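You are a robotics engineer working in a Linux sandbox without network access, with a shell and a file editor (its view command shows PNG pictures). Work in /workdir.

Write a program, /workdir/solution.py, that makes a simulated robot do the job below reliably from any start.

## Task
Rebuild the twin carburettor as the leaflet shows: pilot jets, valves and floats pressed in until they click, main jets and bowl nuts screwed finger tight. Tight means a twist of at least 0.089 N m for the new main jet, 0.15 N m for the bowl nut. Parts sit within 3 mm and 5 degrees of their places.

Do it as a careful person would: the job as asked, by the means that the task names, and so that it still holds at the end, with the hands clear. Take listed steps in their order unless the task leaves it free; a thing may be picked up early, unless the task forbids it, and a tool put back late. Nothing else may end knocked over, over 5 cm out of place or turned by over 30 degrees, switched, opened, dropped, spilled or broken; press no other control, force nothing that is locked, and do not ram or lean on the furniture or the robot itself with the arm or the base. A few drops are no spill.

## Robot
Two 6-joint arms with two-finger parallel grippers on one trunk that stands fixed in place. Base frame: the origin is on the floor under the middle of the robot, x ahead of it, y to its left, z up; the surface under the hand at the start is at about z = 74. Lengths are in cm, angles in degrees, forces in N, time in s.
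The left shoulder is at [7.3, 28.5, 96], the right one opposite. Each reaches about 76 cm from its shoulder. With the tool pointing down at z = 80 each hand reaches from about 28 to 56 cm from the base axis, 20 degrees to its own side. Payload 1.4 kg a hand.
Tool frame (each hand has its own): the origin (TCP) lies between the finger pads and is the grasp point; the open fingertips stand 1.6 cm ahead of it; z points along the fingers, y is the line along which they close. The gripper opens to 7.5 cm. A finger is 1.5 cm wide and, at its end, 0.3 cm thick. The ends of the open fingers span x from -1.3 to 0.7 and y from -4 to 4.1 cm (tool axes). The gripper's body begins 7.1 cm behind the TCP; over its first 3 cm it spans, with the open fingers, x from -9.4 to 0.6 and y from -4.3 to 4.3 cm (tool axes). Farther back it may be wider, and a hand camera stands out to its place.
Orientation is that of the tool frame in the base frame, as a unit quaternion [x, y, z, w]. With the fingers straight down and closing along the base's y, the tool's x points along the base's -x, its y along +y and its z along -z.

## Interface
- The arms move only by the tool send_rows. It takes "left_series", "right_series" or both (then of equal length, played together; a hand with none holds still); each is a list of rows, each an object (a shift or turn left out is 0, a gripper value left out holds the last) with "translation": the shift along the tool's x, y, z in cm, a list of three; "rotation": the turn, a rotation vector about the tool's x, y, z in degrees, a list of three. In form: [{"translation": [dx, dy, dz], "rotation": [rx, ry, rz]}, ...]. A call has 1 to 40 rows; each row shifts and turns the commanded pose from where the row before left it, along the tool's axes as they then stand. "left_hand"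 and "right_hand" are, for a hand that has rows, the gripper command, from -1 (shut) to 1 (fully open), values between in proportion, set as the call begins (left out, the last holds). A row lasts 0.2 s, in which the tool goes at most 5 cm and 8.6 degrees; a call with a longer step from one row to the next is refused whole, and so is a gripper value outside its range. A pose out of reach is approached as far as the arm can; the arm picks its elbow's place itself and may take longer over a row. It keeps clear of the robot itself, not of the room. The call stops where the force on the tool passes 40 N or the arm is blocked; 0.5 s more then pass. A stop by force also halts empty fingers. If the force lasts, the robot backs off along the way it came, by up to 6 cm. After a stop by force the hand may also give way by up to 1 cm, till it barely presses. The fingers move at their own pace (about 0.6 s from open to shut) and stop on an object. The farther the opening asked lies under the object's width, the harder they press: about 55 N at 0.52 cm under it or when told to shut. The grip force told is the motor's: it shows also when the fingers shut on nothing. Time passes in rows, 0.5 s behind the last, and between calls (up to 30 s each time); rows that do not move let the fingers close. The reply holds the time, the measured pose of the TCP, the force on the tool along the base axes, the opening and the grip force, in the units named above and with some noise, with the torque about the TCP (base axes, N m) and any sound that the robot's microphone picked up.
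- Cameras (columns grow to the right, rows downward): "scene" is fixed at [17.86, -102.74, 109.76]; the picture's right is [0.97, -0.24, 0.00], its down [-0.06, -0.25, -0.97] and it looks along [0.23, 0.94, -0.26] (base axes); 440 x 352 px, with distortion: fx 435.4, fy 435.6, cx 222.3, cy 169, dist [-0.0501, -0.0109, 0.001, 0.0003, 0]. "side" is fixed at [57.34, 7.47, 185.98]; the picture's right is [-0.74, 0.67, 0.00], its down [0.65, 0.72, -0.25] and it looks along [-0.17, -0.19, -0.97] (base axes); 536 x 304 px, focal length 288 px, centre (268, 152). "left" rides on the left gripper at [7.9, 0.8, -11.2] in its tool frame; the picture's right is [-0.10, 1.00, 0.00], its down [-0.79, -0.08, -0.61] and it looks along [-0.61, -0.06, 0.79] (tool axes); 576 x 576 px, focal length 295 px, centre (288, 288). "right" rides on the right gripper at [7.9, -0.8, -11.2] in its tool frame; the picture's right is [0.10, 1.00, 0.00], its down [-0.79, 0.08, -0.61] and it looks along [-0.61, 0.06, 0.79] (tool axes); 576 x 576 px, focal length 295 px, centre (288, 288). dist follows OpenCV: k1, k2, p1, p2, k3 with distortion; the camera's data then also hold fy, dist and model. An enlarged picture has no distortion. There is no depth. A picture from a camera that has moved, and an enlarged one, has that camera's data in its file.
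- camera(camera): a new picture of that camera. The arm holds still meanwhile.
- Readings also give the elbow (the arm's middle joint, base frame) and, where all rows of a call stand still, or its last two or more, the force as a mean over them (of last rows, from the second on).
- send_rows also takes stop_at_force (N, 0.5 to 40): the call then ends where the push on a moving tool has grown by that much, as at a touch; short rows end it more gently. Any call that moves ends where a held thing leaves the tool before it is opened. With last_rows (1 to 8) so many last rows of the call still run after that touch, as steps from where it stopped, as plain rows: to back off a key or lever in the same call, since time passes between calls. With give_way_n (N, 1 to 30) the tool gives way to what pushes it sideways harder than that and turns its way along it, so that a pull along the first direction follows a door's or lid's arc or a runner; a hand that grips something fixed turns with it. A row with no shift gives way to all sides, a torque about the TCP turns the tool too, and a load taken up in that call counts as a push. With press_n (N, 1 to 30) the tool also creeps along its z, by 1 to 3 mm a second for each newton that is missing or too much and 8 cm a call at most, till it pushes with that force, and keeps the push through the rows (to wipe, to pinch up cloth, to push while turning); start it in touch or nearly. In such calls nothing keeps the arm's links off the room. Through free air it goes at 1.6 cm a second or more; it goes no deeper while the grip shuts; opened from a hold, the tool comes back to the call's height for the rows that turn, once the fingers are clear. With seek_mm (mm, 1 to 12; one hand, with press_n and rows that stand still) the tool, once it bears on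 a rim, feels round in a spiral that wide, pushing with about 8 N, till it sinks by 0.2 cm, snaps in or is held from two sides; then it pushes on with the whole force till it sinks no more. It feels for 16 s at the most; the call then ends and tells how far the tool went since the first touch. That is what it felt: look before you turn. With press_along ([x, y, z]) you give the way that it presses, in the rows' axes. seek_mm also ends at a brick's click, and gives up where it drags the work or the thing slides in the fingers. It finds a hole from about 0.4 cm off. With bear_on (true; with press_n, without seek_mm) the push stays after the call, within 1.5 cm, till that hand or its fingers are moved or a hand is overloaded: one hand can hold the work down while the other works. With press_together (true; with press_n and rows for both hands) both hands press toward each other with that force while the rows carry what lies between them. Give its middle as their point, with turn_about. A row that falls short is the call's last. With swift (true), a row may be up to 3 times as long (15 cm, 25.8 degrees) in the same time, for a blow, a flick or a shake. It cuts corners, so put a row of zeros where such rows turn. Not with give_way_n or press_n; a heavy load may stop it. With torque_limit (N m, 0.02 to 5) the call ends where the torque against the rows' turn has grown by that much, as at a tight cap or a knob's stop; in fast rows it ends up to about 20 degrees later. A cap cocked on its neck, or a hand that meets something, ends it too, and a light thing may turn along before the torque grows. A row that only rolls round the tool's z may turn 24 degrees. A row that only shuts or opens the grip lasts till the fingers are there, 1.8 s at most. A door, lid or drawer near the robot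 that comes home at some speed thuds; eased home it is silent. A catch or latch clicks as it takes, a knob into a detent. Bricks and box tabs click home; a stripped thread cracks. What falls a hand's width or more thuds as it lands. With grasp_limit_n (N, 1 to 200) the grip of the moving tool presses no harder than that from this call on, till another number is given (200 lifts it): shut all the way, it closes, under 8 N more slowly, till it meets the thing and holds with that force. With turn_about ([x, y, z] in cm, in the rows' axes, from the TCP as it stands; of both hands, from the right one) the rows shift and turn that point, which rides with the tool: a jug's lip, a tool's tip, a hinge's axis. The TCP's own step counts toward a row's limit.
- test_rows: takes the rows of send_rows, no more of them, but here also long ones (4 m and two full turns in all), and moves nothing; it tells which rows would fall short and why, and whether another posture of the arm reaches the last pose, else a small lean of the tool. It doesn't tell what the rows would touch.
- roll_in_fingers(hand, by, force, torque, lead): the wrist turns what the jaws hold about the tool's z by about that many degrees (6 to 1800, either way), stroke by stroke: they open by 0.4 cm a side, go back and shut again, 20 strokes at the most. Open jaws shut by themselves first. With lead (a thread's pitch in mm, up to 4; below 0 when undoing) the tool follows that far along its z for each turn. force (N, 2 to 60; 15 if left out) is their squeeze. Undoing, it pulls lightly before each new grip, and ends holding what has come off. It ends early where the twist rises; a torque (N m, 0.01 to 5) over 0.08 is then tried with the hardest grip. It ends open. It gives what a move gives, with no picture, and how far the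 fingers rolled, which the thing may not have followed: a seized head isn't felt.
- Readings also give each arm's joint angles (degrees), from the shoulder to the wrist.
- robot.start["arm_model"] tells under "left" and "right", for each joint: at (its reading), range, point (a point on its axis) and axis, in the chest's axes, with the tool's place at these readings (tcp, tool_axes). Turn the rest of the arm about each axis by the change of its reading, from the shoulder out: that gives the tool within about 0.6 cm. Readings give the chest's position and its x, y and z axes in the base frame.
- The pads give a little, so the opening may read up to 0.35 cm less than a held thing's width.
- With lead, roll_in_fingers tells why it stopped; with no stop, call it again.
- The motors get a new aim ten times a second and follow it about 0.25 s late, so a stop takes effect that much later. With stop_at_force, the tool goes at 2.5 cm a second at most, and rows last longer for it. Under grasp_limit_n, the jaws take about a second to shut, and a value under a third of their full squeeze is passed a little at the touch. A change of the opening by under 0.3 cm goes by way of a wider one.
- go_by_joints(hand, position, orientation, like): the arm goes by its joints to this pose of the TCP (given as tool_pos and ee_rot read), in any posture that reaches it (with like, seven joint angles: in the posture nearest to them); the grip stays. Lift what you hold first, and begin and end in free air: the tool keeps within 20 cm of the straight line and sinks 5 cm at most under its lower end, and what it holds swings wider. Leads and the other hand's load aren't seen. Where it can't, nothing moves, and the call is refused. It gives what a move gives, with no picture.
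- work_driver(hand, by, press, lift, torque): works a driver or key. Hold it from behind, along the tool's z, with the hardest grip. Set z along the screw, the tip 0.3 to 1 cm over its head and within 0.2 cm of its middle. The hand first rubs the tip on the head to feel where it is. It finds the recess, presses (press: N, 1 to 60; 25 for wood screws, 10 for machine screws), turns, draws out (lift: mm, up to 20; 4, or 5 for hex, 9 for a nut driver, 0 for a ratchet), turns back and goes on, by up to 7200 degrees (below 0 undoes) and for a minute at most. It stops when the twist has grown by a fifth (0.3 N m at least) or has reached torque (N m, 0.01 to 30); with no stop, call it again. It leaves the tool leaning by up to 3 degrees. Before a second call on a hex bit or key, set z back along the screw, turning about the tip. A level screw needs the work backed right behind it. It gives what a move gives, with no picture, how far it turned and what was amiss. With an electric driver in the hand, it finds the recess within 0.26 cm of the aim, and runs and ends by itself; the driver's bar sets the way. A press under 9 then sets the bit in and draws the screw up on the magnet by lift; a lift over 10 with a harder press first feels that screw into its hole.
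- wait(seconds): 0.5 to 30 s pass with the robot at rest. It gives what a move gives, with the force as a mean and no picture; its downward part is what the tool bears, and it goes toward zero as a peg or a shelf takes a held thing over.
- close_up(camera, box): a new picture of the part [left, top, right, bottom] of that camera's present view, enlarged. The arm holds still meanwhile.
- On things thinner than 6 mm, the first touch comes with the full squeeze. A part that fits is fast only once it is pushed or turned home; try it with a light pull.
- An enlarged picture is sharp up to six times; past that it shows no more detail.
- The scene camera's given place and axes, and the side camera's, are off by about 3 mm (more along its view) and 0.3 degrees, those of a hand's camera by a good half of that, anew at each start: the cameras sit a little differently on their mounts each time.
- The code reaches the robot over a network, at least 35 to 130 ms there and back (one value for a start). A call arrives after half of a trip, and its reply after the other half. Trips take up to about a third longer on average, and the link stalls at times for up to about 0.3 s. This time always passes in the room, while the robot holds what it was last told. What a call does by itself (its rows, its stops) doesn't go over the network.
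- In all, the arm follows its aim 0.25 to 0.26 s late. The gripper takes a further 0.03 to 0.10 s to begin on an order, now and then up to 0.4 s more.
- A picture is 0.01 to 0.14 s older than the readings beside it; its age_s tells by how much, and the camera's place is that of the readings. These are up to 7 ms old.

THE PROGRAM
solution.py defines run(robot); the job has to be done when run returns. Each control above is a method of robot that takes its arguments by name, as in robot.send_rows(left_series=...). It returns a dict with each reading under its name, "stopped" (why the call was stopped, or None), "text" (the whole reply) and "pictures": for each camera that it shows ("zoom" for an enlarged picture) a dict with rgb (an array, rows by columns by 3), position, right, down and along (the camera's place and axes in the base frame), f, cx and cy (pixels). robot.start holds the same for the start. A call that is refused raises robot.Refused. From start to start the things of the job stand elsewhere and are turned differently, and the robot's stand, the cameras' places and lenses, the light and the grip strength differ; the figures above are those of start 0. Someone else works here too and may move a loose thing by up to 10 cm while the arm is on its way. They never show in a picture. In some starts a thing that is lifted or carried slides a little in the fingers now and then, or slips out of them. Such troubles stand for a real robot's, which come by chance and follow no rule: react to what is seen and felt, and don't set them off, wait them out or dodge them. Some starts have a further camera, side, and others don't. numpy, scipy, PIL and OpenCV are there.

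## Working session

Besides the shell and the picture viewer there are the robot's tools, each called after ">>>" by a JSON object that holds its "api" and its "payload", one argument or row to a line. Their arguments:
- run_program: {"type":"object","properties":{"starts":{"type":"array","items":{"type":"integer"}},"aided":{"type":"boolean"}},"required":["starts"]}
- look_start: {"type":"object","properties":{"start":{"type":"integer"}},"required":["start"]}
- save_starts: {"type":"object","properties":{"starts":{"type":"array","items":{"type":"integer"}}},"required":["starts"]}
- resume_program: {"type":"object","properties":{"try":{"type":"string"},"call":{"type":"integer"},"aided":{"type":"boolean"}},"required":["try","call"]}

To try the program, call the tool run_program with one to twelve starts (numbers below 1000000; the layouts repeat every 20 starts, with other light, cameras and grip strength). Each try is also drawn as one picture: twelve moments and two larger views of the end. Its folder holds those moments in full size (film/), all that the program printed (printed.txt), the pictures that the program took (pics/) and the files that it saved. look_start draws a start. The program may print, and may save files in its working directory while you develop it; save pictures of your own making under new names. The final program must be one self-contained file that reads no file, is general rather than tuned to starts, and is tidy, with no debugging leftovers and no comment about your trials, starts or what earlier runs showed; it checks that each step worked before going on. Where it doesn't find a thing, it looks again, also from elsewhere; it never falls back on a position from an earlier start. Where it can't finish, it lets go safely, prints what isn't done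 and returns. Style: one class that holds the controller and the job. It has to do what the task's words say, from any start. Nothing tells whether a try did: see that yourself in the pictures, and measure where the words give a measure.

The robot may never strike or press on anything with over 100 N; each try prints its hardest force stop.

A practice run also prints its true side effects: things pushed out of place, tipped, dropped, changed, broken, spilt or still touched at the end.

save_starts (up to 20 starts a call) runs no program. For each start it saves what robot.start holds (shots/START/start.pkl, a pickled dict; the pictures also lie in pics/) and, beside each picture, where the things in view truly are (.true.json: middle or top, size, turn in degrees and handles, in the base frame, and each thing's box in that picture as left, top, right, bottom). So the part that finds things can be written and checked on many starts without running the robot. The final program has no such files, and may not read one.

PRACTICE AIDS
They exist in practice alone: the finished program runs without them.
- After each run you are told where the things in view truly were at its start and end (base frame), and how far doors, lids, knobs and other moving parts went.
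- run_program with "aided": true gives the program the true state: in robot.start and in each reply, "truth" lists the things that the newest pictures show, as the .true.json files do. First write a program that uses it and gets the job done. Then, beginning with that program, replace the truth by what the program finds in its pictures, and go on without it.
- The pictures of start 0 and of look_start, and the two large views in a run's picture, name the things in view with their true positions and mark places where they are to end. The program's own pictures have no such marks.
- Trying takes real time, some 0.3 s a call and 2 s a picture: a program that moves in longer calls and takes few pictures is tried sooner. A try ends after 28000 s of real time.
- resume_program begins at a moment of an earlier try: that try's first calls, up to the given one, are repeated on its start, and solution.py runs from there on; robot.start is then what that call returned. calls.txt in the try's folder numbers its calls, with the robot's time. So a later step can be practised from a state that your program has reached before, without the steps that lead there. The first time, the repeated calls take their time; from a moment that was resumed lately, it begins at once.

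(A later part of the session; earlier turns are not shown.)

```bash
cd /workdir; cat src/f_finding.py
```

```text
from e_calibration import *


# ---------------------------------------------------------------- finding things

MAP_CORNER, MAP_SIZE, MAP_CELL = np.array([15.0, -72.0]), (200, 480), 0.3
MAP_GRID = MAP_CORNER + MAP_CELL * np.dstack(np.meshgrid(*map(range, MAP_SIZE)))
WITHIN_REACH = np.minimum(*(length(MAP_GRID - base[:2]) for base in ARM_BASE.values())) < 65


def middle_of(thing):
    return apply(thing.pose, thing.kind.middle)


def surroundings(things, point, radius, berth=0.0):
    """The solids and surface points of the things within radius of the point, as one shape in the base frame.

    Small loose parts, which are easily knocked over, are grown by berth, and the large ones by a third of it.
    """
    def placed(thing):
        kind = thing.kind
        grown = berth * (kind.seat is not None and thing.chamber is None) / (1 if kind.lying else 3)
        return ((kind.shape.planes - [0, 0, 0, grown]) @ inverse(thing.pose), apply(thing.pose, kind.shape.middles),
                kind.shape.radii + grown, apply(thing.pose, kind.cloud + grown * unit(kind.cloud - kind.middle)))

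    planes, middles, radii, cloud = map(np.concatenate, zip(*map(placed, things)))
    near = length(middles - point) < radius + radii
    return Record(planes=planes[near].astype(np.float32), middles=middles[near], radii=radii[near],
                  cloud=cloud[length(cloud - point) < radius])


def screens_near(things, point):
    return [(surroundings(things, point, 14), np.eye(4), -0.03)]


def prepare(view):
    """Adds a view's layers: the pixels still open to explain, the map cells in range and where fine detail is thick."""
    view.open = np.pad(np.uint8(~covered(view, *view.screens[0][:2], 0.25))[4:-4, 4:-4], 4)
    rays = np.dstack([MAP_GRID, np.full(MAP_SIZE[::-1], BENCH + 5)]) - view.pose[:3, 3]
    view.near = np.uint8((rays @ view.pose[:3, 2] > 5) & (length(rays) < 58))
    fine = length(smoothed(view, 0) - cv2.GaussianBlur(smoothed(view, 0), (0, 0), 2)) ** 3
    view.detail, view.coarse = np.uint8(255 * fine / (fine + 0.05 ** 3)), smoothed(view, 1)
    view.cache.clear()


def explain(views, thing):
    """Takes a thing that has been found out of the views' open pixels; of a board, only its edges."""
    for view in views:
        if thing.kind is not TRAY:
            view.open[covered(view, thing.kind.shape, thing.pose, 0.1)] = 0
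        seen = outline(thing.kind.shape, thing.pose, view, most=2000)
        for pixel, along in zip(seen.pixels, seen.normals[:, ::-1] * [3, -3]):
            cv2.line(view.open, np.int32(pixel - along + 0.5), np.int32(pixel + along + 0.5), 0, 7)


def on_map(view, image, height):
    scale = len(image) / len(view.rgb)
    lens = Record(pose=view.pose, f=view.f * scale, centre=view.centre * scale)
    return from_above(lens, image, BENCH + height, MAP_CORNER, MAP_SIZE, MAP_CELL)


def mean_map(views, height, maps):
    """The mean of the views' maps, each counted where its pixels are open."""
    total, count = 0, 0.5
    for view, one in zip(views, maps):
        seen = np.float32(on_map(view, view.open, height) * view.near)
        total, count = total + seen * one, count + seen
    return total / count


def peaks(scores, apart, count):
    """Rows and columns of a map's highest peaks that lie at least apart (cm) from a higher one."""
    side = 2 * round(apart / MAP_CELL) + 1
    cells = np.argwhere((scores >= cv2.dilate(scores, np.ones((side, side)))) & (scores > 0))
    return [tuple(cell) for cell in cells[np.argsort(-scores[tuple(cells.T)])[:count]]]


def level_search(kind, stance, views, floors, area, count):
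    """The poses, with that stance on one of the floors, at which the thing's level edges best suit the views."""
    points, tangents = apply(stance, kind.shape.points), kind.shape.tangents @ stance[:3, :3].T
    level = kind.shape.sharp & (abs(tangents[:, 2]) < 0.05) & ((kind.shape.faces @ stance[2, :3]).max(1) > 0.4)
    level &= (points[:, 2] < 13) & ~hidden(kind.shape, stance, 200 * UP, points)
    points, tangents, heights = points[level], tangents[level], np.round(points[level, 2] / 0.4)
    common = [height for height in np.unique(heights) if np.mean(heights == height) > 0.1]
    yaws = np.arange(0, kind.period, math.degrees(1.5 * MAP_CELL / length(points[:, :2]).max()))
    best, poses = np.zeros(MAP_SIZE[::-1], np.float32), np.zeros((*MAP_SIZE[::-1], 2))
    for floor in floors:
        spectra = [fft2(mean_map(views, z, (edge_directions(on_map(view, view.coarse, z)) for view in views)))
                   for z in (floor + points[heights == height, 2].mean() for height in common)]
        for yaw in yaws:
            columns, rows = np.round(apply(turn("z", yaw), points)[:, :2] / MAP_CELL).astype(int).T
            wanted, product = -(apply(turn("z", yaw), tangents)[:, :2] @ [1, 1j]) ** 2, 0
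            for height, spectrum in zip(common, spectra):
                pattern, own = np.zeros_like(spectrum), heights == height
                pattern[rows[own], columns[own]] = wanted[own]
                product += spectrum * fft2(pattern).conj()
            scores = ifft2(product).real
            poses[scores > best] = floor, yaw
            best = np.maximum(best, scores)
    return [shift(*MAP_GRID[cell], BENCH + poses[cell][0]) @ turn("z", poses[cell][1]) @ stance
            for cell in peaks(best * area, 1.2, count)]


def cut_out(view, point, radius):
    reach = 1.3 * radius * view.f / max(5.0, apply(inverse(view.pose), point)[2])
    left, top = np.clip(project(view, point) - reach, 0, len(view.rgb) - 32).astype(int)
    right, bottom = np.maximum(project(view, point) + reach, 32).astype(int)
    return Record(**{**vars(view), "rgb": view.rgb[top:bottom, left:right], "centre": view.centre - [left, top],
                     "cache": {}})


def views_of(views, kind, pose, screens, count):
    """Cut-outs of the views that show most of the thing's outline from near by."""
    def worth(view):
        return outline(kind.shape, pose, view, [*screens, *view.screens], 60).length / length((view.pose - pose)[:3, 3])

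    worths = np.array([worth(view) for view in views])
    return [cut_out(views[i], apply(pose, kind.middle), kind.size / 2 + 2.5)
            for i in np.argsort(-worths)[:count] if worths[i] > 0.25 * worths.max()]


def sighting(kind, pose, views, screens, lean, reach, slack=0.06):
    """The thing, fitted to the views from this pose; its proof is the share on edges, less where little shows."""
    found = fit(looks(kind, pose), pose, views, [0.6, 0.6, 0.3, lean, lean, 6 if kind.period else 0],
                np.geomspace(reach, 0.08, 5), screens, slack=slack)
    enough = 0.01 if kind.seat is None else kind.size * (2.5 if lies(kind, pose) else 4)
    return Record(kind=kind, pose=squared(kind, found.pose), chamber=None, done=False, propped=False,
                  proof=found.share * len(views) / (len(views) + 0.3) * min(1.0, found.length / enough))


def find_large(kind, views, things):
    """Sightings of a thing that has long level edges. Only its hinge tells which way up a float is."""
    loose, found = kind.seat is not None, []
    area = MAP_GRID[..., 0] > max(thing.pose[0, 3] for thing in things) if kind is LEAFLET else WITHIN_REACH
    poses = level_search(kind, np.eye(4), views, (0, 0.8, 1.8) if loose else (0,), area, 6 if loose else 3)
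    poses += level_search(kind, upturned(kind), views, (0, 0.8, 1.8), area, 3) if loose else []
    for pose in poses:
        screens = screens_near(things, pose[:3, 3])
        shown = views_of(views, kind, pose, screens, 5)
        for yaw, reach in itertools.product(range(0, kind.period, 180), (0.4, 0.9)):
            one = sighting(kind, pose @ turn("z", yaw), shown, screens, 8 if loose else 0.3, reach)
            if kind is FLOAT:
                hinge = fit(FLOAT_HINGE, one.pose, shown, [0] * 6, (0.12, 0.08), [(kind.shape, one.pose, -0.03)], slack=0.06)
                one.proof = min(one.proof, hinge.share + 0.15)
            found.append(one)
    return found


def small_spots(views, count):
    """Points where all views show sharp detail that nothing found accounts for, with how far they stand out."""
    heights = (0.6, 1.4, 2.2, 3.0, 3.9, 5.5)
    details = [np.log1p(cv2.GaussianBlur(cv2.pyrDown(np.float32(view.detail * view.open)), (0, 0), 3) / 5)
               for view in views]
    maps = np.array([mean_map(views, z, (on_map(view, detail, z) for view, detail in zip(views, details)))
                     for z in heights])
    scores = (maps.max(0) - 0.5 * cv2.GaussianBlur(maps.mean(0), (0, 0), 2 / MAP_CELL)) * WITHIN_REACH
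    return [(np.r_[MAP_GRID[cell], BENCH + heights[maps[:, cell[0], cell[1]].argmax()]], scores[cell])
            for cell in peaks(scores, 0.9, count)]


def floor_at(things, point):
    """The height of the bench, a board, its rack, the carburettor's base plate or a chamber under the point."""
    return BENCH + max([0.0] + [height for thing in things for height in thing.kind.floors
                                if BENCH + height < point[2] + 5
                                and clearance(thing.kind.shape, thing.pose, [[*point[:2], BENCH + height - 0.3]]) < 0])


def resting_poses(kind, spot, things, standing):
    """The ways in which a small part may stand at the spot, or else lie or stand on its head there."""
    facets = [turn("z", yaw) for yaw in range(0, kind.period or 1, 20)]
    floors = {floor_at(things, point) for point in spot + circle(0.7, 0, 4)}
    if not standing:
        facets = [upturned(kind) @ facet for facet in facets]
        facets += [turn("z", yaw) @ side @ turn("z", 30) for yaw in range(0, 360, 10) for side in on_its_side(kind)]
    elif any(thing.kind is TRAY and length(apply(thing.pose, kind.hole)[:2] - spot[:2]) < 1 for thing in things if kind.hole):
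        floors = {BENCH + RACK - kind.entry}
    poses = [shift(*spot[:2], floor) @ facet for floor in floors for facet in facets]
    return [pose for pose in poses if -1.1 < spot[2] - apply(pose, kind.middle)[2] < 0.9 + abs(pose[2, 2]) * kind.middle[2]]


def vote(kind, pose, moves, views, screens, leeway=1):
    """The pose, shifted by that one of the moves with which it suits all the views best, after its score."""
    middle, total = apply(pose, kind.middle), np.zeros(len(moves))
    for view in views:
        if seen := agreement(looks(kind, pose), pose, view, length(moves).max() + 0.06, 0.08, screens):
            steps = (project(view, middle + moves) - project(view, middle)) / seen.scale + seen.steps
            scores = cv2.dilate(seen.scores.copy(), np.ones((leeway, leeway)))
            total += cv2.remap(scores, steps[None].astype(np.float32), None, cv2.INTER_LINEAR)[0]
    return total.max() / len(views), shift(*moves[total.argmax()]) @ pose


def find_small(spot, views, things, standing):
    """Sightings at the spot of the small parts that are still missing."""
    screens, found = screens_near(things, spot), []
    shown = views_of(views, VALVE, shift(*spot - VALVE.middle), screens, 4)
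    moves = np.mgrid[-1.3:1.35:0.07, -1.3:1.35:0.07, :1].reshape(3, -1).T
    for kind in (kind for kind in missing(things) if kind.lying and shown):
        votes = [vote(kind, pose, moves, shown, screens) for pose in resting_poses(kind, spot, things, standing)]
        found += [sighting(kind, pose, shown, screens, 10 if lies(kind, pose) else 0.5, 0.25)
                  for score, pose in sorted(votes, key=lambda item: -item[0])[:1 if standing else 4] if score > 0.15]
    return found


def find_again(part, view, radius, screens):
    """The fit of a resting part to an enlarged view, within radius of where it is thought to be."""
    kind, middle = part.kind, shift(*middle_of(part))
    if lies(kind, part.pose):
        lean = min((lean for _, lean in kind.lying), key=lambda lean: abs(lean - angle(UP, part.pose[:3, 2])))
        flat = middle @ turn("z", heading(part.pose[:3, 2])) @ turn("y", lean) @ shift(*-kind.middle)
        poses = [spun(pose, middle, yaw) for pose in (flat, part.pose)[part.propped:] for yaw in (0, -4, 4, -8, 8)]
        spread = [0.08, 0.3, 0.3, 3, 2, 15]
    else:
        lean = 0.5 if kind.lying and abs(part.pose[2, 2]) > 0.995 else 5
        poses, spread = [aimed(part.pose, UP * part.pose[2, 2]) if lean < 1 else part.pose], [0.3, 0.3, 0.15, lean, lean, 6]
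    poses = [pose @ turn("z", twist) for pose in poses for twist in twists_of(kind)]
    return match(looks(kind, part.pose), poses, view, radius, spread[:5] + [spread[5] if kind.period else 0], screens)


def spread_out(kind, pose, view, screens):
    """How much of the picture a thing's outline runs through; edges that fall together there count once."""
    pixels = outline(kind.shape, pose, view, [*screens, *view.screens]).pixels
    cell = 0.04 * kind.size * view.f / apply(inverse(view.pose) @ pose, kind.middle)[2]
    return len(np.unique(np.round(pixels / cell) @ [1, 1j]))


def find_held(part, view, radius, screens):
    """The fit of a held part that may have slid between the pads by up to radius (cm), and swung about them."""
    def slipped(pose, slide, depth, swing):
        pivot = view.tool @ shift(*PAD)
        return shift(*slide * across + depth * np.cross(across, aside)) @ pivot @ turn("y", swing) @ inverse(pivot) @ pose

    def fit_from(pose, reach=3):
        found = fit(kind.shape, pose, [view], [0.2, 0.2, 0.2, 1.5, 1.5, 3 if kind.period else 0],
                    np.geomspace(reach, 0.5, 4) * kind.shape.spacing, screens)
        found.share *= min(1.0, spread_out(kind, found.pose, view, screens) / enough)
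        return found

    def best(fits, count):
        return sorted(fits, key=lambda found: -found.share)[:count]

    kind, aside, expected, chance = part.kind, view.tool[:3, 1], view.tool @ part.grip, np.random.default_rng(0)
    across = unit(np.cross(aside, apply(expected, kind.middle) - view.pose[:3, 3]))
    enough = 0.9 * spread_out(kind, expected, view, screens)
    unmoved, = best([fit_from(expected @ turn("z", twist), reach) for twist in twists_of(kind) for reach in (2.5, 5)], 1)
    if unmoved.share > 0.62:
        return unmoved
    moves = np.mgrid[-radius:radius:0.05, -0.2:0.21:0.05].reshape(2, -1).T @ [across, aside]
    swings, depths = int(4 * radius + 1), int(min(radius, kind.size / 5) / 0.6)
    fits = [fit_from(max((vote(kind, slipped(expected, 0, depth / 2, 6 * swing) @ turn("z", twist), moves, [view], screens)
                          for twist in twists_of(kind)), key=lambda item: item[0])[1])
            for swing in range(-swings, swings + 1) for depth in range(-depths, depths + 1)]
    for count in (6, 3, 2, 1):
        fits += [fit_from(slipped(one.pose, *step))
                 for one in best(fits, count) for step in [(0, 0, 0), *chance.normal(0, [0.1, 0.3, 3], (3, 3))]]
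    return max(unmoved, *best(fits, 1), key=lambda found: found.share * (1.15 if found is unmoved else 1))


def in_sight(kind, pose, view, screens):
    """Whether enough of a thing with this pose would show in the view to tell if it is there."""
    return view is not None and outline(kind.shape, pose, view, [*screens, *view.screens], 60).length > 2 * kind.size


def proved(kind, found, view):
    """Whether a fit has enough of the thing's outline on edges, and a gasket's colour."""
    return (found.share * min(1.0, found.length / (2 * kind.size)) > 0.4
            and (kind is not GASKET or shows_green(view, found.pose)))


def colours(view, points):
    return cv2.remap(view.rgb, project(view, points)[None].astype(np.float32), None, cv2.INTER_LINEAR)[0].astype(float)


def shows_ring(view, pose):
    """Whether the black sealing ring of a valve with this pose is to be seen."""
    def brightness(radius, z):
        points = apply(pose, circle(radius, z))
        return colours(view, points[np.argsort(length(points - view.pose[:3, 3]))[:11]]).mean(1)

    ring = min((brightness(0.415, z) for z in (0.38, 0.46, 0.54)), key=np.sum)
    return np.mean(ring < 0.65 * np.minimum(brightness(0.4, 0.2), brightness(0.5, 1.2))) > 0.6


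def is_green(rgb):
    return (rgb[..., 1] > 1.2 * rgb[..., 0] + 3) & (rgb[..., 1] > rgb[..., 2])


def shows_green(view, pose):
    """Whether the colour of a gasket with this pose is to be seen; its edges are those of the bare rim."""
    return is_green(colours(view, apply(pose, rounded(2.95, 3.85, 0.72, 0.2)))).mean() > 0.25


def green_frame(spot, views):
    """The pose near the spot at which the views show a gasket's frame green and its hole not, after how well they do."""
    ring = np.vstack([np.linspace(a, b, 6, False) for a, b in itertools.pairwise(rounded(2.9, 3.8, 0, 0.1)[[3, 0, 1, 2, 3]])])
    marks, signs = np.vstack([ring, 0.65 * ring]), np.repeat([1, -1], len(ring)) / len(ring) / len(views)
    chance, states = np.random.default_rng(0), np.tile([*spot, 0, 0, 0], (150, 1))
    for spread in (2, *np.geomspace(0.7, 0.06, 14)):
        states = np.repeat(states, 20, axis=0) + chance.normal(0, spread, (20 * len(states), 6)) * [1, 1, 0.7, 15, 15, 25]
        turns = Rotation.from_euler("XYZ", states[:, 3:], degrees=True).as_matrix()
        points, scores = marks @ turns.transpose(0, 2, 1) + states[:, None, :3], 0
        for view in views:
            blur = (0.15 + 0.3 * spread) * view.f / length(spot - view.pose[:3, 3])
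            pixels = project(view, points.reshape(-1, 3)).reshape(len(states), -1, 2).astype(np.float32)
            green = cv2.GaussianBlur(np.float32(is_green(view.rgb)), (0, 0), blur)
            scores += cv2.remap(green, pixels, None, cv2.INTER_LINEAR) @ signs
        states = states[np.argsort(-scores)[:50]]
    pose = shift(*states[0, :3]) @ turn("x", states[0, 3]) @ turn("y", states[0, 4]) @ turn("z", states[0, 5])
    return scores.max(), pose if pose[2, 2] > 0 else pose @ upturned(GASKET)


def find_gaskets(views, things):
    """Sightings of gaskets, however they lean, at the places that the views agree to be green."""
    greens, heights, found = [np.uint8(is_green(view.rgb)) for view in views], np.arange(0.1, 15, 0.6), []
    lit = [Record(**{**vars(view), "open": view.open | green}) for view, green in zip(views, greens)]
    votes = np.array([cv2.GaussianBlur(mean_map(lit, z, (on_map(view, green, z) for view, green in zip(views, greens))) ** 8,
                                       (0, 0), 3 / MAP_CELL) for z in heights])
    for row, column in peaks(votes.sum(0) * WITHIN_REACH, 4, 5):
        pose = shift(*MAP_GRID[row, column], BENCH + 0.5 + heights[votes[:, row, column].argmax()])
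        screens, best = screens_near(things, pose[:3, 3]), 0
        for depth in (0, 2.5, -2.5):
            if (best > 0.2 or not depth) and (shown := views_of(views, GASKET, pose, screens, 6)):
                score, frame = green_frame(pose[:3, 3] + depth * unit((pose - shown[0].pose)[:3, 3]), shown)
                found += [sighting(GASKET, frame, shown, screens, 8, 0.4)] if score > 0.25 else []
                best, pose = (score, frame) if score > best else (best, pose)
    return found


def find_resting(spot, views, things):
    """Sightings of small parts that stand or lie flat at the spot, from each of the enlarged views by itself."""
    found = [one for view in views for standing in (True, False) for one in find_small(spot, [view], things, standing)]
    return [one for one in sorted(found, key=lambda one: -one.proof)[:6] if one.proof > 0.25]


def find_propped(spot, views, things):
    """Sightings of small parts that lean on something near the spot; it takes two enlarged views to tell how."""
    moves, found = np.mgrid[-2:2.1:0.16, -2:2.1:0.16, -0.8:1.3:0.16].reshape(3, -1).T, []
    moves = moves[distances(surroundings(things, spot, 4), np.eye(4), spot + moves, 0.5) > 0.25]
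    stances = [shift(*spot) @ turn("z", yaw) @ turn("y", lean) for lean in range(20, 170, 14)
               for yaw in np.arange(0, 355, 15 / math.sin(math.radians(lean)))]
    for kind in (kind for kind in missing(things) if kind.lying and len(views) > 1 and len(moves)):
        votes = [vote(kind, stance @ shift(*-kind.middle), moves, views, [], 5) for stance in stances]
        found += [sighting(kind, pose, views, screens_near(things, spot), 10, 0.3, slack=0.15)
                  for score, pose in sorted(votes, key=lambda item: -item[0])[:6] if score > 0.2]
    return [Record(**{**vars(one), "propped": True}) for one in found if one.proof > 0.3]


def cross_check(sightings, views, things):
    """The sightings, also turned end for end, each proved anew in every view by itself, as their aims differ a little."""
    found = sightings + [Record(**{**vars(one), "pose": spun(one.pose, shift(*middle_of(one)), 180)})
                         for one in sightings if lies(one.kind, one.pose) and not one.propped]
    for one in found:
        fits = [find_again(one, view, 0.9, screens_near(things, middle_of(one))) for view in views]
        apart = length(apply(fits[0].pose, one.kind.middle) - apply(fits[-1].pose, one.kind.middle))
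        one.proof = (sum(f.share * f.length for f in fits) / max(sum(f.length for f in fits), 4 * one.kind.size)
                     - 0.2 * np.clip(apart - 0.4, 0, 0.5) - 0.04 * one.propped)
        one.pose = squared(one.kind, max(fits, key=lambda f: f.share * f.length).pose)
        if one.kind is VALVE:
            one.proof += 0.1 if any(shows_ring(view, f.pose) for view, f in zip(views, fits)) else -0.06
    return found


def missing(things):
    counts = [(CARB, 1), (TRAY, 2), (LEAFLET, 1), *((kind, 2) for kind in reversed(LEAFLET_ORDER))]
    return [kind for kind, count in counts if sum(thing.kind is kind for thing in things) < count]


def vacant(things, point, margin):
    return clearance(surroundings(things, point, 1), np.eye(4), [point]) > margin


def admit(sightings, views, things, least):
    """Adds to the things the best of the sightings that are proved, still missing and not inside something else."""
    for new in sorted(sightings, key=lambda thing: -thing.proof):
        kind = new.kind
        double = any(thing.kind is kind and length(middle_of(thing) - middle_of(new)) < kind.size / 4
                     for thing in things)
        inside = kind.lying and not vacant(things, apply(new.pose, kind.holds[0].point), 0.1)
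        if new.proof > least and not double and not inside and any(one is kind for one in missing(things)):
            things.append(new)
            explain(views, new)


def find_things(views, things):
    """Adds what the views show to the things; gives the spots that deserve a closer look, the likeliest first."""
    for thing in things:
        explain(views, thing)
    for kind in missing(things):
        if not kind.lying:
            admit(find_gaskets(views, things) if kind is GASKET else find_large(kind, views, things), views, things, 0.42)
    spots, doubts = small_spots(views, 60), []
    for spot, _ in spots:
        spot[2] += np.clip(floor_at(things, spot) + 0.6 - spot[2], 0, 0.8)
    admit([found for spot, _ in spots for found in find_small(spot, views, things, True)], views, things, 0.5)
    for spot, score in spots:
        if vacant(things, spot, 0.15):
            found = find_small(spot, views, things, True) + find_small(spot, views, things, False)
            remote = max(0, min(length(middle_of(thing) - spot) for thing in things if thing.kind is not LEAFLET) - 15)
            doubts += [(score + 2.5 * max(thing.proof for thing in found) - remote / 20, spot)] if found else []
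    return [spot for _, spot in sorted(doubts, key=lambda item: -item[0])]
```

```bash
cd /workdir; cat src/g_planning.py src/h_control.py
```

```text
from f_finding import *


# ---------------------------------------------------------------- planning

def room(scene, arm, tool, opening, stroke=0, floor=BENCH):
    """The least distance between the scene, its floor included, and the hand, whose fingers close by stroke."""
    least, wrist = math.inf, joint_frames(arm.hand, backward(arm.hand, tool))[3] @ shift(*LINKS[4][0])
    hand = hand_shape(round(opening, 1), round(stroke, 2))
    for shape, cloud, pose in ((hand, hand.cloud, tool), (WRIST.shape, WRIST.cloud, wrist)):
        points = apply(pose, cloud)
        lowest = points[:, 2].min()
        least = min(least, lowest - floor, clearance(scene, np.eye(4), points),
                    clearance(shape, pose, scene.cloud[scene.cloud[:, 2] > lowest - 1.5], 1.5))
    return least


def cramp(arm, tool, opening):
    """How near (cm) the hand is to being kept off the robot's stand; the robot judges that by its raw readings."""
    read = forward(arm.hand, read_joints(arm.hand, arm.trim, tool))
    return 1.5 - room(surroundings([OWN_STAND], read[:3, 3], 25), arm, read, opening, floor=0)


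def within_reach(hand, tool):
    """The joint angles for this pose, held a little inside their ranges."""
    return np.clip(backward(hand, tool), JOINT_RANGE[:, 0] + 0.1, JOINT_RANGE[:, 1] - 0.1)


def marks_of(arm):
    """The points (tool axes) by which the hand is aimed: the pins of the part that it holds, or else the pads."""
    return apply(arm.held.grip, arm.held.kind.pins) if arm.held else PAD[None]


def eased(arm, tool):
    """The pose, leant outward about the hand's marks as far as it takes to keep the elbow off its full stretch."""
    pivot = shift(*apply(tool, marks_of(arm).mean(0))) @ turn("z", heading(tool[:3, 3] - ARM_BASE[arm.hand]))
    poses = (pivot @ turn("y", -degrees) @ inverse(pivot) @ tool for degrees in np.arange(0, 8, 0.2))
    return next((pose for pose in poses if read_joints(arm.hand, arm.trim, pose)[2] > math.radians(-56)), tool)


def strain(arm, tool, lift):
    """How awkward it is for the arm to stand at this pose and lift (cm) over it; infinite out of reach."""
    if length(tool[:3, 3] - ARM_BASE[arm.hand]) > 72:
        return math.inf
    joints = read_joints(arm.hand, arm.trim, tool)
    margin = min(joint_margin(joints), (math.degrees(joints[2]) + 63) / 2.5)
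    if margin > 2 and lift:
        above = read_joints(arm.hand, arm.trim, raised(tool, lift))
        margin = min(margin, joint_margin(np.r_[above[:2], joints[2], above[3:]]))
    if margin < (0.5 if arm.held else 2):
        return math.inf
    return 8 / min(margin, 16) + 2 * max(0.0, abs(joints[4]) - 0.7) + 2 * max(0.0, abs(joints[0]) - 1.0)


def tips_over(tool, level):
    return raised(tool, max(0.0, level - apply(tool, TIP)[:, 2].min()))


def hold_pose(kind, hold, yaw, pitch):
    """The tool in the part's axes."""
    tool = turn("z", yaw) @ shift(*hold.point) @ hold.turn @ pointing(0, pitch) @ shift(*-PAD)
    return tips_over(tool, kind.ledge) if hold.point[2] > kind.ledge and hold.turn[2, 2] == 1 else tool


@functools.lru_cache(maxsize=None)
def grips_for(name):
    """The ways in which the fingers can hold a part without touching the rest of it."""
    kind = next(kind for kind in (*LEAFLET_ORDER, TRAY) if kind.name == name)
    holds = [(hold, 0) for hold in kind.holds] + [(hold, 6 - 3.5 * hold.turn[2, 2]) for hold in kind.makeshifts]
    pitches = [pitch for pitch in range(-180, 180, 5) if pitch % 10 == 0 or 30 < abs(pitch) < 150]
    pitches += [-25, -15, -5, 5, 15, 22.5, 25, 27.5] if kind is VALVE else []
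    grips = [Record(tool=hold_pose(kind, hold, 0, pitch), pivot=shift(*hold.point), width=hold.width, cost=cost)
             for hold, cost in holds for pitch in pitches]
    return [grip for grip in grips
            if clearance(hand_shape(round(grip.width + 0.1, 1)), grip.tool, kind.shape.points) > 0
            and clearance(hand_shape(round(grip.width + 1.4, 1), 1.1), grip.tool, kind.shape.points) > 0.09]


def approaches(kind, pose, skewed):
    """The turns of a grip round the part, each with its cost. A skewed one leaves it to the fingers to set it square."""
    period = 180 if lies(kind, pose) else kind.period
    skews = (0, -15, 15) if skewed and kind.lying else (0,)
    askew = [(turn("z", roll) @ turn("x", slant), 7 * bool(roll) + 7 * bool(slant))
             for roll in (skews if period else (0,)) for slant in (skews if lies(kind, pose) else (0,))]
    return [(turn("z", yaw), *skew) for yaw in range(0, 360, period or 10) for skew in askew]


def make_station(arms, things, kind, pose, grips, skewed=False, **traits):
    """A place where a part is taken or left, with the ways in which each hand may reach it with each grip.

    traits: how high the hand comes and leaves over it (lift), how much wider (spare) and narrower (pinch) than
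    the part the fingers may be there, the least room that they may have, the cost of not seeing the place from
    over it (blind), and the lean of the tool that counts as awkward.
    """
    ways, turns = {}, approaches(kind, pose, skewed)
    turns += [(yaw @ turn("z", 5), *rest) for yaw, *rest in turns if len(grips) == 1 and len(turns) == 36]
    floor = apply(pose, kind.cloud)[:, 2].min() if lies(kind, pose) else floor_at(things, pose[:3, 3])
    level = [(number, grip) for number, grip in enumerate(grips) if abs(pose[2] @ grip.tool[:, 1]) < 0.8]
    for (number, grip), (yaw, skew, toll) in itertools.product(level, turns):
        tool = pose @ yaw @ (grip.pivot @ skew @ inverse(grip.pivot) @ grip.tool if toll else grip.tool)
        lean = math.degrees(math.atan2(-tool[2, 0], -tool[2, 2]))
        if -58 < lean < min(73, 4.2 * traits["lean"]):
            width, cost = grip.width + 0.2 * bool(toll), grip.cost + toll + ((lean - 8) / traits["lean"]) ** 2
            under = floor_at(things, apply(tool, PAD)) if kind is GASKET else floor
            tool = tips_over(tool, under + 0.12 + bool(toll) * abs(tool[2, 1]) * width / 2)
            for arm in arms:
                ways.setdefault((arm.hand, number), []).append(
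                    Record(arm=arm, tool=tool, grip=grip, width=width, cost=cost, strain=None, room=None))
    bounds = {key: min(way.cost for way in ways[key]) for key in ways}
    scene = surroundings(things, pose[:3, 3], 28, 0.3)
    return Record(kind=kind, pose=pose, ways=ways, bounds=bounds, scene=scene, **traits)


def present_grip(held):
    return held and [Record(tool=inverse(held.grip), width=held.width, cost=0)]


def rest_station(arms, things, kind, pose, held=None, skewed=False):
    return make_station(arms, things, kind, pose, present_grip(held) or grips_for(kind.name), skewed,
                        lift=2.5 if kind.lying else 3.2, spare=0.3 if kind.lying else 0.6, pinch=0.25, least=-0.15, blind=30, lean=22)


def seat_station(arms, things, kind, pose, held=None):
    grips = present_grip(held) or [grip for grip in grips_for(kind.name) if grip.cost == 0]
    return make_station(arms, things, kind, pose, grips, spare=0.2, pinch=0.05, least=-kind.graze[bool(held)], blind=1.5, lean=20 - kind.push / 3,
                        lift=max(kind.entry + 1.2, (3 if kind.lying else 4.1) - kind.seat[2, 3]))


def room_at(station, way, tool):
    return room(station.scene, way.arm, tool, way.width + station.spare, station.spare + station.pinch)


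def best_way(station, key):
    """The cheapest of a station's ways for one hand and grip; strain and room are counted in as they are needed."""
    while True:
        way = min(station.ways.get(key, ()), key=lambda way: way.cost, default=Record(cost=math.inf))
        if way.cost == math.inf or way.room is not None:
            station.bounds[key] = way.cost
            return way
        if way.strain is None:
            plumb = abs(way.tool[:2, 2] @ unit(way.tool[:2, 3] - ARM_BASE[key[0]][:2])) < 0.1
            way.strain = strain(way.arm, way.tool, station.lift) + 0.6 * plumb
            way.cost += way.strain + 5 * sum(alike(tool, way.tool, 4, 12) for tool in way.arm.mishaps)
            way.cost += 1.0 if way.arm.held and not alike(way.arm.tool, way.tool, math.inf, 11) else 0
            continue
        above = raised(way.tool, station.lift)
        way.room = room_at(station, way, way.tool)
        if way.room > station.least:
            way.room = min(way.room, room_at(station, way, above))
        blind = sum(share * hidden(station.scene, np.eye(4), apply(tool, EYE), apply(way.tool, [PAD]))[0]
                    for tool, share in ((above, 1), (way.tool, 0.1)))
        way.cost += station.blind * blind + (3 * cramp(way.arm, way.tool, way.width + 1) if way.tool[0, 3] < 30 else 0)
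        way.cost += 0.8 / (way.room - station.least + 0.05) if way.room > station.least else math.inf


def cheapest_way(station):
    return min((best_way(station, key) for key in station.ways), key=lambda way: way.cost, default=Record(cost=math.inf))


def free_opening(station, way):
    """The widest opening at which the fingers keep about as clear of other things as of the part."""
    least = min(0.0, way.room) - 0.02
    spares = (spare for spare in (1.4, 1.1, 0.8, 0.55) if room(station.scene, way.arm, way.tool, way.width + 1.6 * spare) > least)
    return min(7.5, way.width + next(spares, station.spare))


def best_carry(start, end, limit):
    """The cheapest grip, if under the limit, with which one hand takes a part at one station to the other."""
    best, bounds = None, ((bound + end.bounds.get(key, limit), key) for key, bound in start.bounds.items() if bound < limit)
    for bound, key in sorted(bounds):
        if bound < limit:
            take = best_way(start, key)
            if take.cost < limit and take.cost + (leave := best_way(end, key)).cost < limit:
                limit = take.cost + leave.cost
                best = Record(cost=limit, hand=key[0], start=start, end=end, take=take, leave=leave)
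    return best


def free_poses(kind, things, lying):
    """Poses on, beside or between the boards in which the part can be set down clear of all else."""
    def clear(cloud):
        return clearance(scene, np.eye(4), np.maximum(cloud, cloud.min(0) + 0.7 * UP)) > 0.6

    scene = surroundings(things, BENCH * UP, 120)
    boards = [thing.pose for thing in things if thing.kind is TRAY]
    spots = [apply(board, (side * x, y, 0)) for board in boards for side in SIDES
             for x, y in ((4.4, -9.6), (13.5, -9), (13.5, -2), (2, -4.5), (5, -0.5), (5, 6))]
    spots += [share * apply(boards[0], (0, y, 0)) + (1 - share) * apply(boards[-1], (0, y, 0))
              for share in (0.4, 0.5, 0.6) for y in (-9, -3) if len(boards) > 1]
    turns = [turn("z", yaw) for yaw in range(0, kind.period or 1, 30 if kind.period < 360 else 45)]
    sides = on_its_side(kind)[:1] + [tipped(kind, degrees) for degrees in kind.tips]
    turns += [turn("z", yaw) @ side for yaw in range(0, 360, 45) for side in sides if lying]
    poses = [board @ shift(5, 5.8, 1.8) for board in boards if kind is GASKET]
    for spot in spots:
        floor = floor_at(things, spot)
        poses += [shift(*spot[:2], floor) @ one for one in turns if floor < BENCH + 1 or kind.lying and not lies(kind, one)]
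    return [pose for pose in poses if clear(apply(pose, kind.cloud))]


def relay_stations(arms, things, kind, pose):
    """The stations at which a part is left and taken anew; left at a slant, it falls onto its foot in between."""
    station = rest_station(arms, things, kind, pose)
    fallen = raised(aimed(pose, UP), floor_at(things, pose[:3, 3]) - pose[2, 3])
    return station, rest_station(arms, things, kind, fallen) if 0.4 < pose[2, 2] < 0.9 else station


def best_chain(arms, things, part, seat, relays):
    """The cheapest carries that bring a part to its seat; at a relay between two it is set down and taken anew."""
    kind, toll = part.kind, 7
    start, end = rest_station(arms, things, kind, part.pose, skewed=True), seat_station(arms, things, kind, seat)
    best, chains, stops = Record(cost=150, carries=[]), [Record(cost=0, carries=[], end=start)], None
    for done in range(relays + 1):
        for chain in chains:
            if carry := best_carry(chain.end, end, best.cost - chain.cost):
                best = Record(cost=chain.cost + carry.cost, carries=chain.carries + [carry])
        if best.cost < (done + 2) * toll or done == relays:
            break
        stops = stops or [relay_stations(arms, things, kind, pose)
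                          for pose in free_poses(kind, things, part.pose[2, 2] < 0.7)]
        starts, chains = sorted(chains, key=lambda chain: chain.cost)[:40], []
        for stop, onward in stops:
            limit, cheapest = best.cost - 3, []
            for chain in starts:
                if carry := best_carry(chain.end, stop, limit - chain.cost - toll):
                    limit = chain.cost + toll + carry.cost
                    cheapest = [Record(cost=limit, carries=chain.carries + [carry], end=onward)]
            chains += cheapest
    return best


def best_refuge(arm, things):
    """The station and the way by which a hand most easily gets rid of what it holds; at a pinch, as it hangs."""
    def underside(pose):
        return np.r_[apply(pose, kind.middle)[:2], apply(pose, kind.cloud)[:, 2].min()]

    def as_it_hangs(pose):
        hanging = pointing(heading(pose[:3, 3] - ARM_BASE[arm.hand]), 15) @ arm.held.grip
        return shift(*underside(pose) - underside(hanging)) @ hanging

    kind = arm.held.kind
    poses = free_poses(kind, things, True)
    for choice in (poses, map(as_it_hangs, poses)):
        stations = (rest_station([arm], things, kind, pose, arm.held) for pose in choice)
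        if options := [(one, way) for one in stations if (way := best_way(one, (arm.hand, 0))).cost < math.inf]:
            return min(options, key=lambda option: option[1].cost)
    raise RuntimeError(f"there is no place for the {kind.name}")


def find_obstacle(arms, things, part, seat):
    """The board or loose part without which the part could be brought to its seat, or else the nearest loose one."""
    def distance(thing):
        return clearance(thing.kind.shape, thing.pose, [middle_of(part) + UP], 8)

    def in_the_way(thing):
        return best_chain(arms, [other for other in things if other is not thing], part, seat, 2).carries

    near = sorted((thing for thing in things if thing.kind.holds and thing.chamber is None and distance(thing) < 8
                   and floor_at([thing], middle_of(part)) == BENCH), key=distance)
    return next(itertools.chain(filter(in_the_way, near), (thing for thing in near if thing.kind is not TRAY)), None)


def best_removal(arms, things, obstacle, point):
    """The cheapest carry, if any, that takes a loose part well away from the point."""
    start, best = rest_station(arms, things, obstacle.kind, obstacle.pose), None
    for pose in free_poses(obstacle.kind, things, obstacle.pose[2, 2] < 0.7):
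        if length(pose[:3, 3] - point) > 8 + obstacle.kind.size / 2:
            best = best_carry(start, rest_station(arms, things, obstacle.kind, pose), best.cost if best else 60) or best
    return best


def best_slide(things, board, part):
    """The move of 3.3 cm that takes the board farthest from the part and bumps nothing."""
    def worth(move):
        pose = shift(*move) @ board.pose
        return clearance(TRAY.shape, pose, [middle_of(part) + 1.5 * UP], 6) + 5 * clearance(TRAY.shape, pose, beside, 0.2)

    beside = np.vstack([apply(thing.pose, thing.kind.cloud) for thing in things
                        if floor_at([board], middle_of(thing)) == BENCH])
    return max(circle(3.3, 0, 8) @ board.pose[:3, :3].T * [1, 1, 0], key=worth)


def best_vantage(arms, things, point, turned):
    """A hand and a pose from which its camera sees the point from near by, turned about that much to one side."""
    scene, options = surroundings(things, point, 30), []
    for arm, yaw, pitch, back in itertools.product(arms, range(-75, 76, 15), (0, 15, 30, 45), (9, 14, 20)):
        tool = shift(*point) @ pointing(heading(point - ARM_BASE[arm.hand]) + yaw, pitch) @ shift(-2, 0, -back)
        options.append((strain(arm, tool, 0) + abs(yaw - turned) / 20 + abs(pitch - 15) / 15 + back / 4, arm, tool))
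    for cost, arm, tool in sorted(options, key=lambda option: option[0]):
        if cost < math.inf and room(scene, arm, tool, 7.5, 6) > 1.4 and not hidden(scene, np.eye(4), apply(tool, EYE), point + circle(0.45, 0, 6)).any():
            return Record(hand=arm.hand, tool=tool)
    return None


def route(arm, goal, things, opening):
    """Tool poses that lead to the goal, as low as the things on the way allow."""
    start = arm.tool
    scene = surroundings(things, (start[:3, 3] + goal[:3, 3]) / 2, length(start[:3, 3] - goal[:3, 3]) / 2 + 25)
    best = -math.inf, None
    for height in (0, 84, 89, 93, 97, 101, 105):
        knots = [within_reach(arm.hand, raised(end, height - end[2, 3])) for end in (start, goal) if end[2, 3] < height]
        knots = [backward(arm.hand, start), *knots, backward(arm.hand, goal)]
        poses = [forward(arm.hand, joints) for a, b in zip(knots, knots[1:])
                 for joints in np.linspace(a, b, 2 + int(np.max(np.degrees(abs(b - a)) / [4, 5, 5, 7, 7, 8])))[1:]]
        worst = 0.0
        for pose in poses[:-1]:
            gap = room(scene, arm, pose, opening)
            if arm.held:
                load = apply(pose @ arm.held.grip, arm.held.kind.cloud[::3])
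                gap = min(gap, clearance(scene, np.eye(4), load), load[:, 2].min() - BENCH)
            worst = min(worst, gap - min(1.4, *(0.3 * length(pose[:3, 3] - end[:3, 3]) for end in (start, goal))))
            if worst <= best[0]:
                break
        else:
            best = worst, poses
        if worst == 0:
            break
    return best[1]


def spin_range(arm, tool, about, way, scene, opening):
    """How far (degrees) the tool can be spun that way round."""
    least = min(0.0, room(scene, arm, tool, opening) - 0.1)
    for degrees in range(5, 200, 5):
        pose = spun(tool, about, way * degrees)
        if strain(arm, pose, 0.5) > 2.2 or degrees % 15 == 0 and room(scene, arm, pose, opening) < least:
            return degrees - 5
    return degrees


def best_strokes(arms, things, kind, pose):
    """The hand and the pose from which it can give a screwed part its longest strokes."""
    scene, best = surroundings(things, pose[:3, 3], 25), Record(worth=-math.inf, hand=None)
    for arm, pitch in itertools.product(arms, range(0, 55, 5)):
        outward = heading(pose[:3, 3] - ARM_BASE[arm.hand]) - heading(pose[:3, 0])
        tool = pose @ hold_pose(kind, kind.holds[0], outward, pitch)
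        if strain(arm, tool, 2) < 2.2 and room(scene, arm, tool, kind.holds[0].width + 1.4) > -0.05:
            back, forth = (spin_range(arm, tool, pose, way, scene, kind.holds[0].width + 1.4) for way in (1, -1))
            worth = min(back + forth, (back + forth) // 60 * 60 + 15, 195) - 1.5 * pitch
            if back + forth >= 60 and worth > best.worth:
                best = Record(worth=worth, hand=arm.hand, tool=spun(tool, pose, back - (back + outward) % 60),
                              span=back + forth, pitch=pitch)
    return best
from g_planning import *


# ---------------------------------------------------------------- the robot and the job

# How far (cm) the arm gives for each N that it bears down, without showing it in its readings.
GIVE = 0.025

# Poses of the left tool as x, y, z, yaw and pitch; the right one mirrors them.
PARKED = (22, 45, 100, 43, 5)
OUTLOOKS = ((26, 42, 100, 0, 0), (38, 44, 103, 10, 22), (41, 38, 100, -75, 20), (40, 26, 101, 75, 25),
            (40, 17, 104, -10, 27), (42, 5, 102, -75, 25), (27, 12, 100, 0, 0), (33, 14, 97, -110, 0))


class Rebuilder:
    """Drives the two arms and does the job. A step that does not work out raises RuntimeError."""

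    def __init__(self, robot):
        self.robot, self.reading = robot, robot.start
        self.arms = {hand: Record(hand=hand, trim=np.zeros(len(TRIM_SPREAD)), swing=0.0, joints=None, command=None,
                                  lag=np.zeros(6), held=None, mishaps=[]) for hand in HANDS}
        self.things, self.carb, self.outdated = [OWN_STAND], None, True
        self.step, self.clicks = None, {}
        self.chance, self.inspected, self.board_slid = np.random.default_rng(0), [], False
        self.note(robot.start)
        for arm in self.arms.values():
            arm.mount = arm.given_mount = inverse(arm.read) @ camera_pose(robot.start["pictures"][arm.hand])

    # ------------------------------------------------------------ moving

    @property
    def clicked(self):
        """Whether the part of the present step has been heard to click in, and not to pop out again."""
        return self.clicks.get(self.step, False)

    def note(self, reading):
        self.reading = reading
        for sound in re.findall("snap|click|pop", " ".join(re.findall("(?m)^heard.*", reading.get("text", "")))):
            self.clicks[self.step] = sound != "pop"
        for hand, arm in self.arms.items():
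            arm.read = shift(*reading[hand + "_tool_pos"])
            arm.read[:3, :3] = Rotation.from_quat(reading[hand + "_ee_rot"]).as_matrix()
            joints = backward(hand, arm.read)
            if arm.joints is not None:
                arm.swing = float(np.clip(arm.swing + math.degrees(joints[0] - arm.joints[0]) / 0.105, -1, 1))
            arm.joints, arm.opening = joints, reading[hand + "_opening"]
            arm.tool = true_tool(hand, arm.trim, joints, arm.swing)

    def send(self, arm, poses, opening=None, pace=4.0, rest=0, load=0, **options):
        """Leads the tool through these true poses, by at most pace (cm) a row, and then rests for some rows.

        load: the push (N) with which the pads are to bear down there; the soft joints are wound up by that much.
        Tells whether it got through; a stop is a failure, except at a torque limit or a part that has clicked home.
        """
        steps, command = [], arm.joints if arm.command is None else arm.command
        last = forward(arm.hand, command + arm.lag)
        for pose in poses:
            before, command = command, read_joints(arm.hand, arm.trim, eased(arm, pose), arm.swing)
            if load:
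                command += load_torques(arm.hand, backward(arm.hand, pose), apply(pose, PAD), -load * UP) / JOINT_STIFFNESS
            arm.lag = dragged(arm.lag, command, 3 * (command - before))
            aim = forward(arm.hand, command + arm.lag)
            whole = offset(last, aim)
            for between in blend(last, aim, max(1, math.ceil(max(length(whole[:3]) / pace, length(whole[3:]) / 8.4)))):
                steps.append(offset(last, between))
                last = between
        if poses:
            arm.command = command if load else None
        rows = [{"translation": step[:3].tolist(), "rotation": step[3:].tolist()}
                for step in steps + [np.zeros(6)] * rest]
        if opening is not None:
            options[arm.hand + "_hand"] = min(1.0, opening / 3.75 - 1)
        for first in range(0, len(rows), 40):
            self.note(self.robot.send_rows(**{arm.hand + "_series": rows[first:first + 40]}, **options))
            if why := self.reading["stopped"]:
                arm.command, arm.lag = None, np.zeros(6)
                if "torque grew" in why or load and self.clicked and "blocked" in why:
                    return False
                raise RuntimeError(why)
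        arm.lag = dragged(arm.lag, command, 0.4 * (command - arm.joints))
        return True

    def swing_to(self, arm, pose, **options):
        start, end = backward(arm.hand, arm.tool), backward(arm.hand, pose)
        count = 1 + int(np.degrees(abs(end - start).max()) / 5)
        return self.send(arm, [forward(arm.hand, joints) for joints in np.linspace(start, end, count + 1)[1:]], **options)

    # ------------------------------------------------------------ seeing

    def picture(self, arm, box):
        taken = self.robot.close_up(camera=arm.hand, box=box)["pictures"]["zoom"]
        view = Record(hand=arm.hand, rgb=np.asarray(taken["rgb"], np.uint8), f=taken["f"], cache={}, swing=arm.swing,
                      centre=np.array([taken["cx"], taken["cy"]]) - 0.5, opening=arm.opening,
                      joints=backward(arm.hand, camera_pose(taken) @ inverse(arm.given_mount)))
        return self.placed(view)

    def placed(self, view):
        """Gives the view the camera's true pose, as far as it is known, and the hand as a screen before it."""
        arm = self.arms[view.hand]
        view.tool = true_tool(arm.hand, arm.trim, view.joints, view.swing)
        view.pose = true_camera(view, arm.trim, arm.mount)
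        view.screens = [(hand_shape(round(view.opening, 1)), view.tool, 0.05)]
        return view

    def look(self, arm, point, width):
        """An enlarged picture about width (cm) across around the point, or None where that is out of sight."""
        lens = self.robot.start["pictures"][arm.hand]
        local, size = apply(inverse(arm.tool @ arm.mount), point), len(lens["rgb"])
        middle = size / 2 + lens["f"] * local[:2] / max(local[2], 1.0)
        if middle.min() < 0 or middle.max() > size:
            return None
        side = int(np.clip(width * lens["f"] * length(local) / local[2] ** 2, size / 6, size))
        left, top = (int(value) for value in np.clip(middle - side / 2, 0, size - side))
        return self.picture(arm, [left, top, left + side, top + side])

    def find_mounts(self, views):
        """Shifts each camera on its hand until the open fingertips are seen where they are."""
        for arm in self.arms.values():
            shifts, tips = [], fingertips(arm.opening)
            own = [self.placed(view) for view in views if view.hand == arm.hand]
            for pair in zip(own[0:10:2], own[1:10:2]):
                pair = [Record(**{**vars(view), "pose": inverse(view.tool) @ view.pose, "screens": [], "cache": {}})
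                        for view in pair]
                shifts.append(fit(tips, np.eye(4), pair, [0.2] * 3 + [0] * 3, (0.5, 0.4, 0.3, 0.2, 0.1, 0.05)).pose[:3, 3])
            arm.mount = shift(*-np.median(shifts, axis=0)) @ arm.mount

    def survey(self, scatter):
        """Pictures of the whole bench from both hands, taken from poses that stray by scatter (0 to 1)."""
        views = []
        for arm in self.arms.values():
            self.swing_to(arm, self.outlook(arm, *PARKED), opening=7.5)
        for arm in self.arms.values():
            for outlook in OUTLOOKS:
                pose = self.outlook(arm, *outlook + scatter * self.chance.uniform(-1, 1, 5) * [0, 4, 0, 15, 0])
                self.swing_to(arm, forward(arm.hand, within_reach(arm.hand, pose)) if scatter else pose, rest=3)
                views += [self.picture(arm, [left, 0, left + 300, 300]) for left in (0, 276)]
            self.swing_to(arm, self.outlook(arm, *PARKED))
        return views

    def calibrate(self, views):
        """Finds the joints' offsets and the cameras' true places, and corrects the views by them."""
        self.find_mounts(views)
        matches = bench_matches(views)
        if len(matches) < 60:
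            raise RuntimeError("the bench shows too little pattern to calibrate the arms")
        trims = solve_trims(views, matches, {hand: arm.mount for hand, arm in self.arms.items()})
        for hand, arm in self.arms.items():
            arm.trim = trims[hand]
        self.find_mounts(views)
        self.note(self.reading)
        for view in views:
            self.placed(view)

    @staticmethod
    def outlook(arm, x, y, z, yaw, pitch):
        side = 1 if arm.hand == "left" else -1
        return shift(x, side * y, z) @ pointing(side * yaw, pitch)
```

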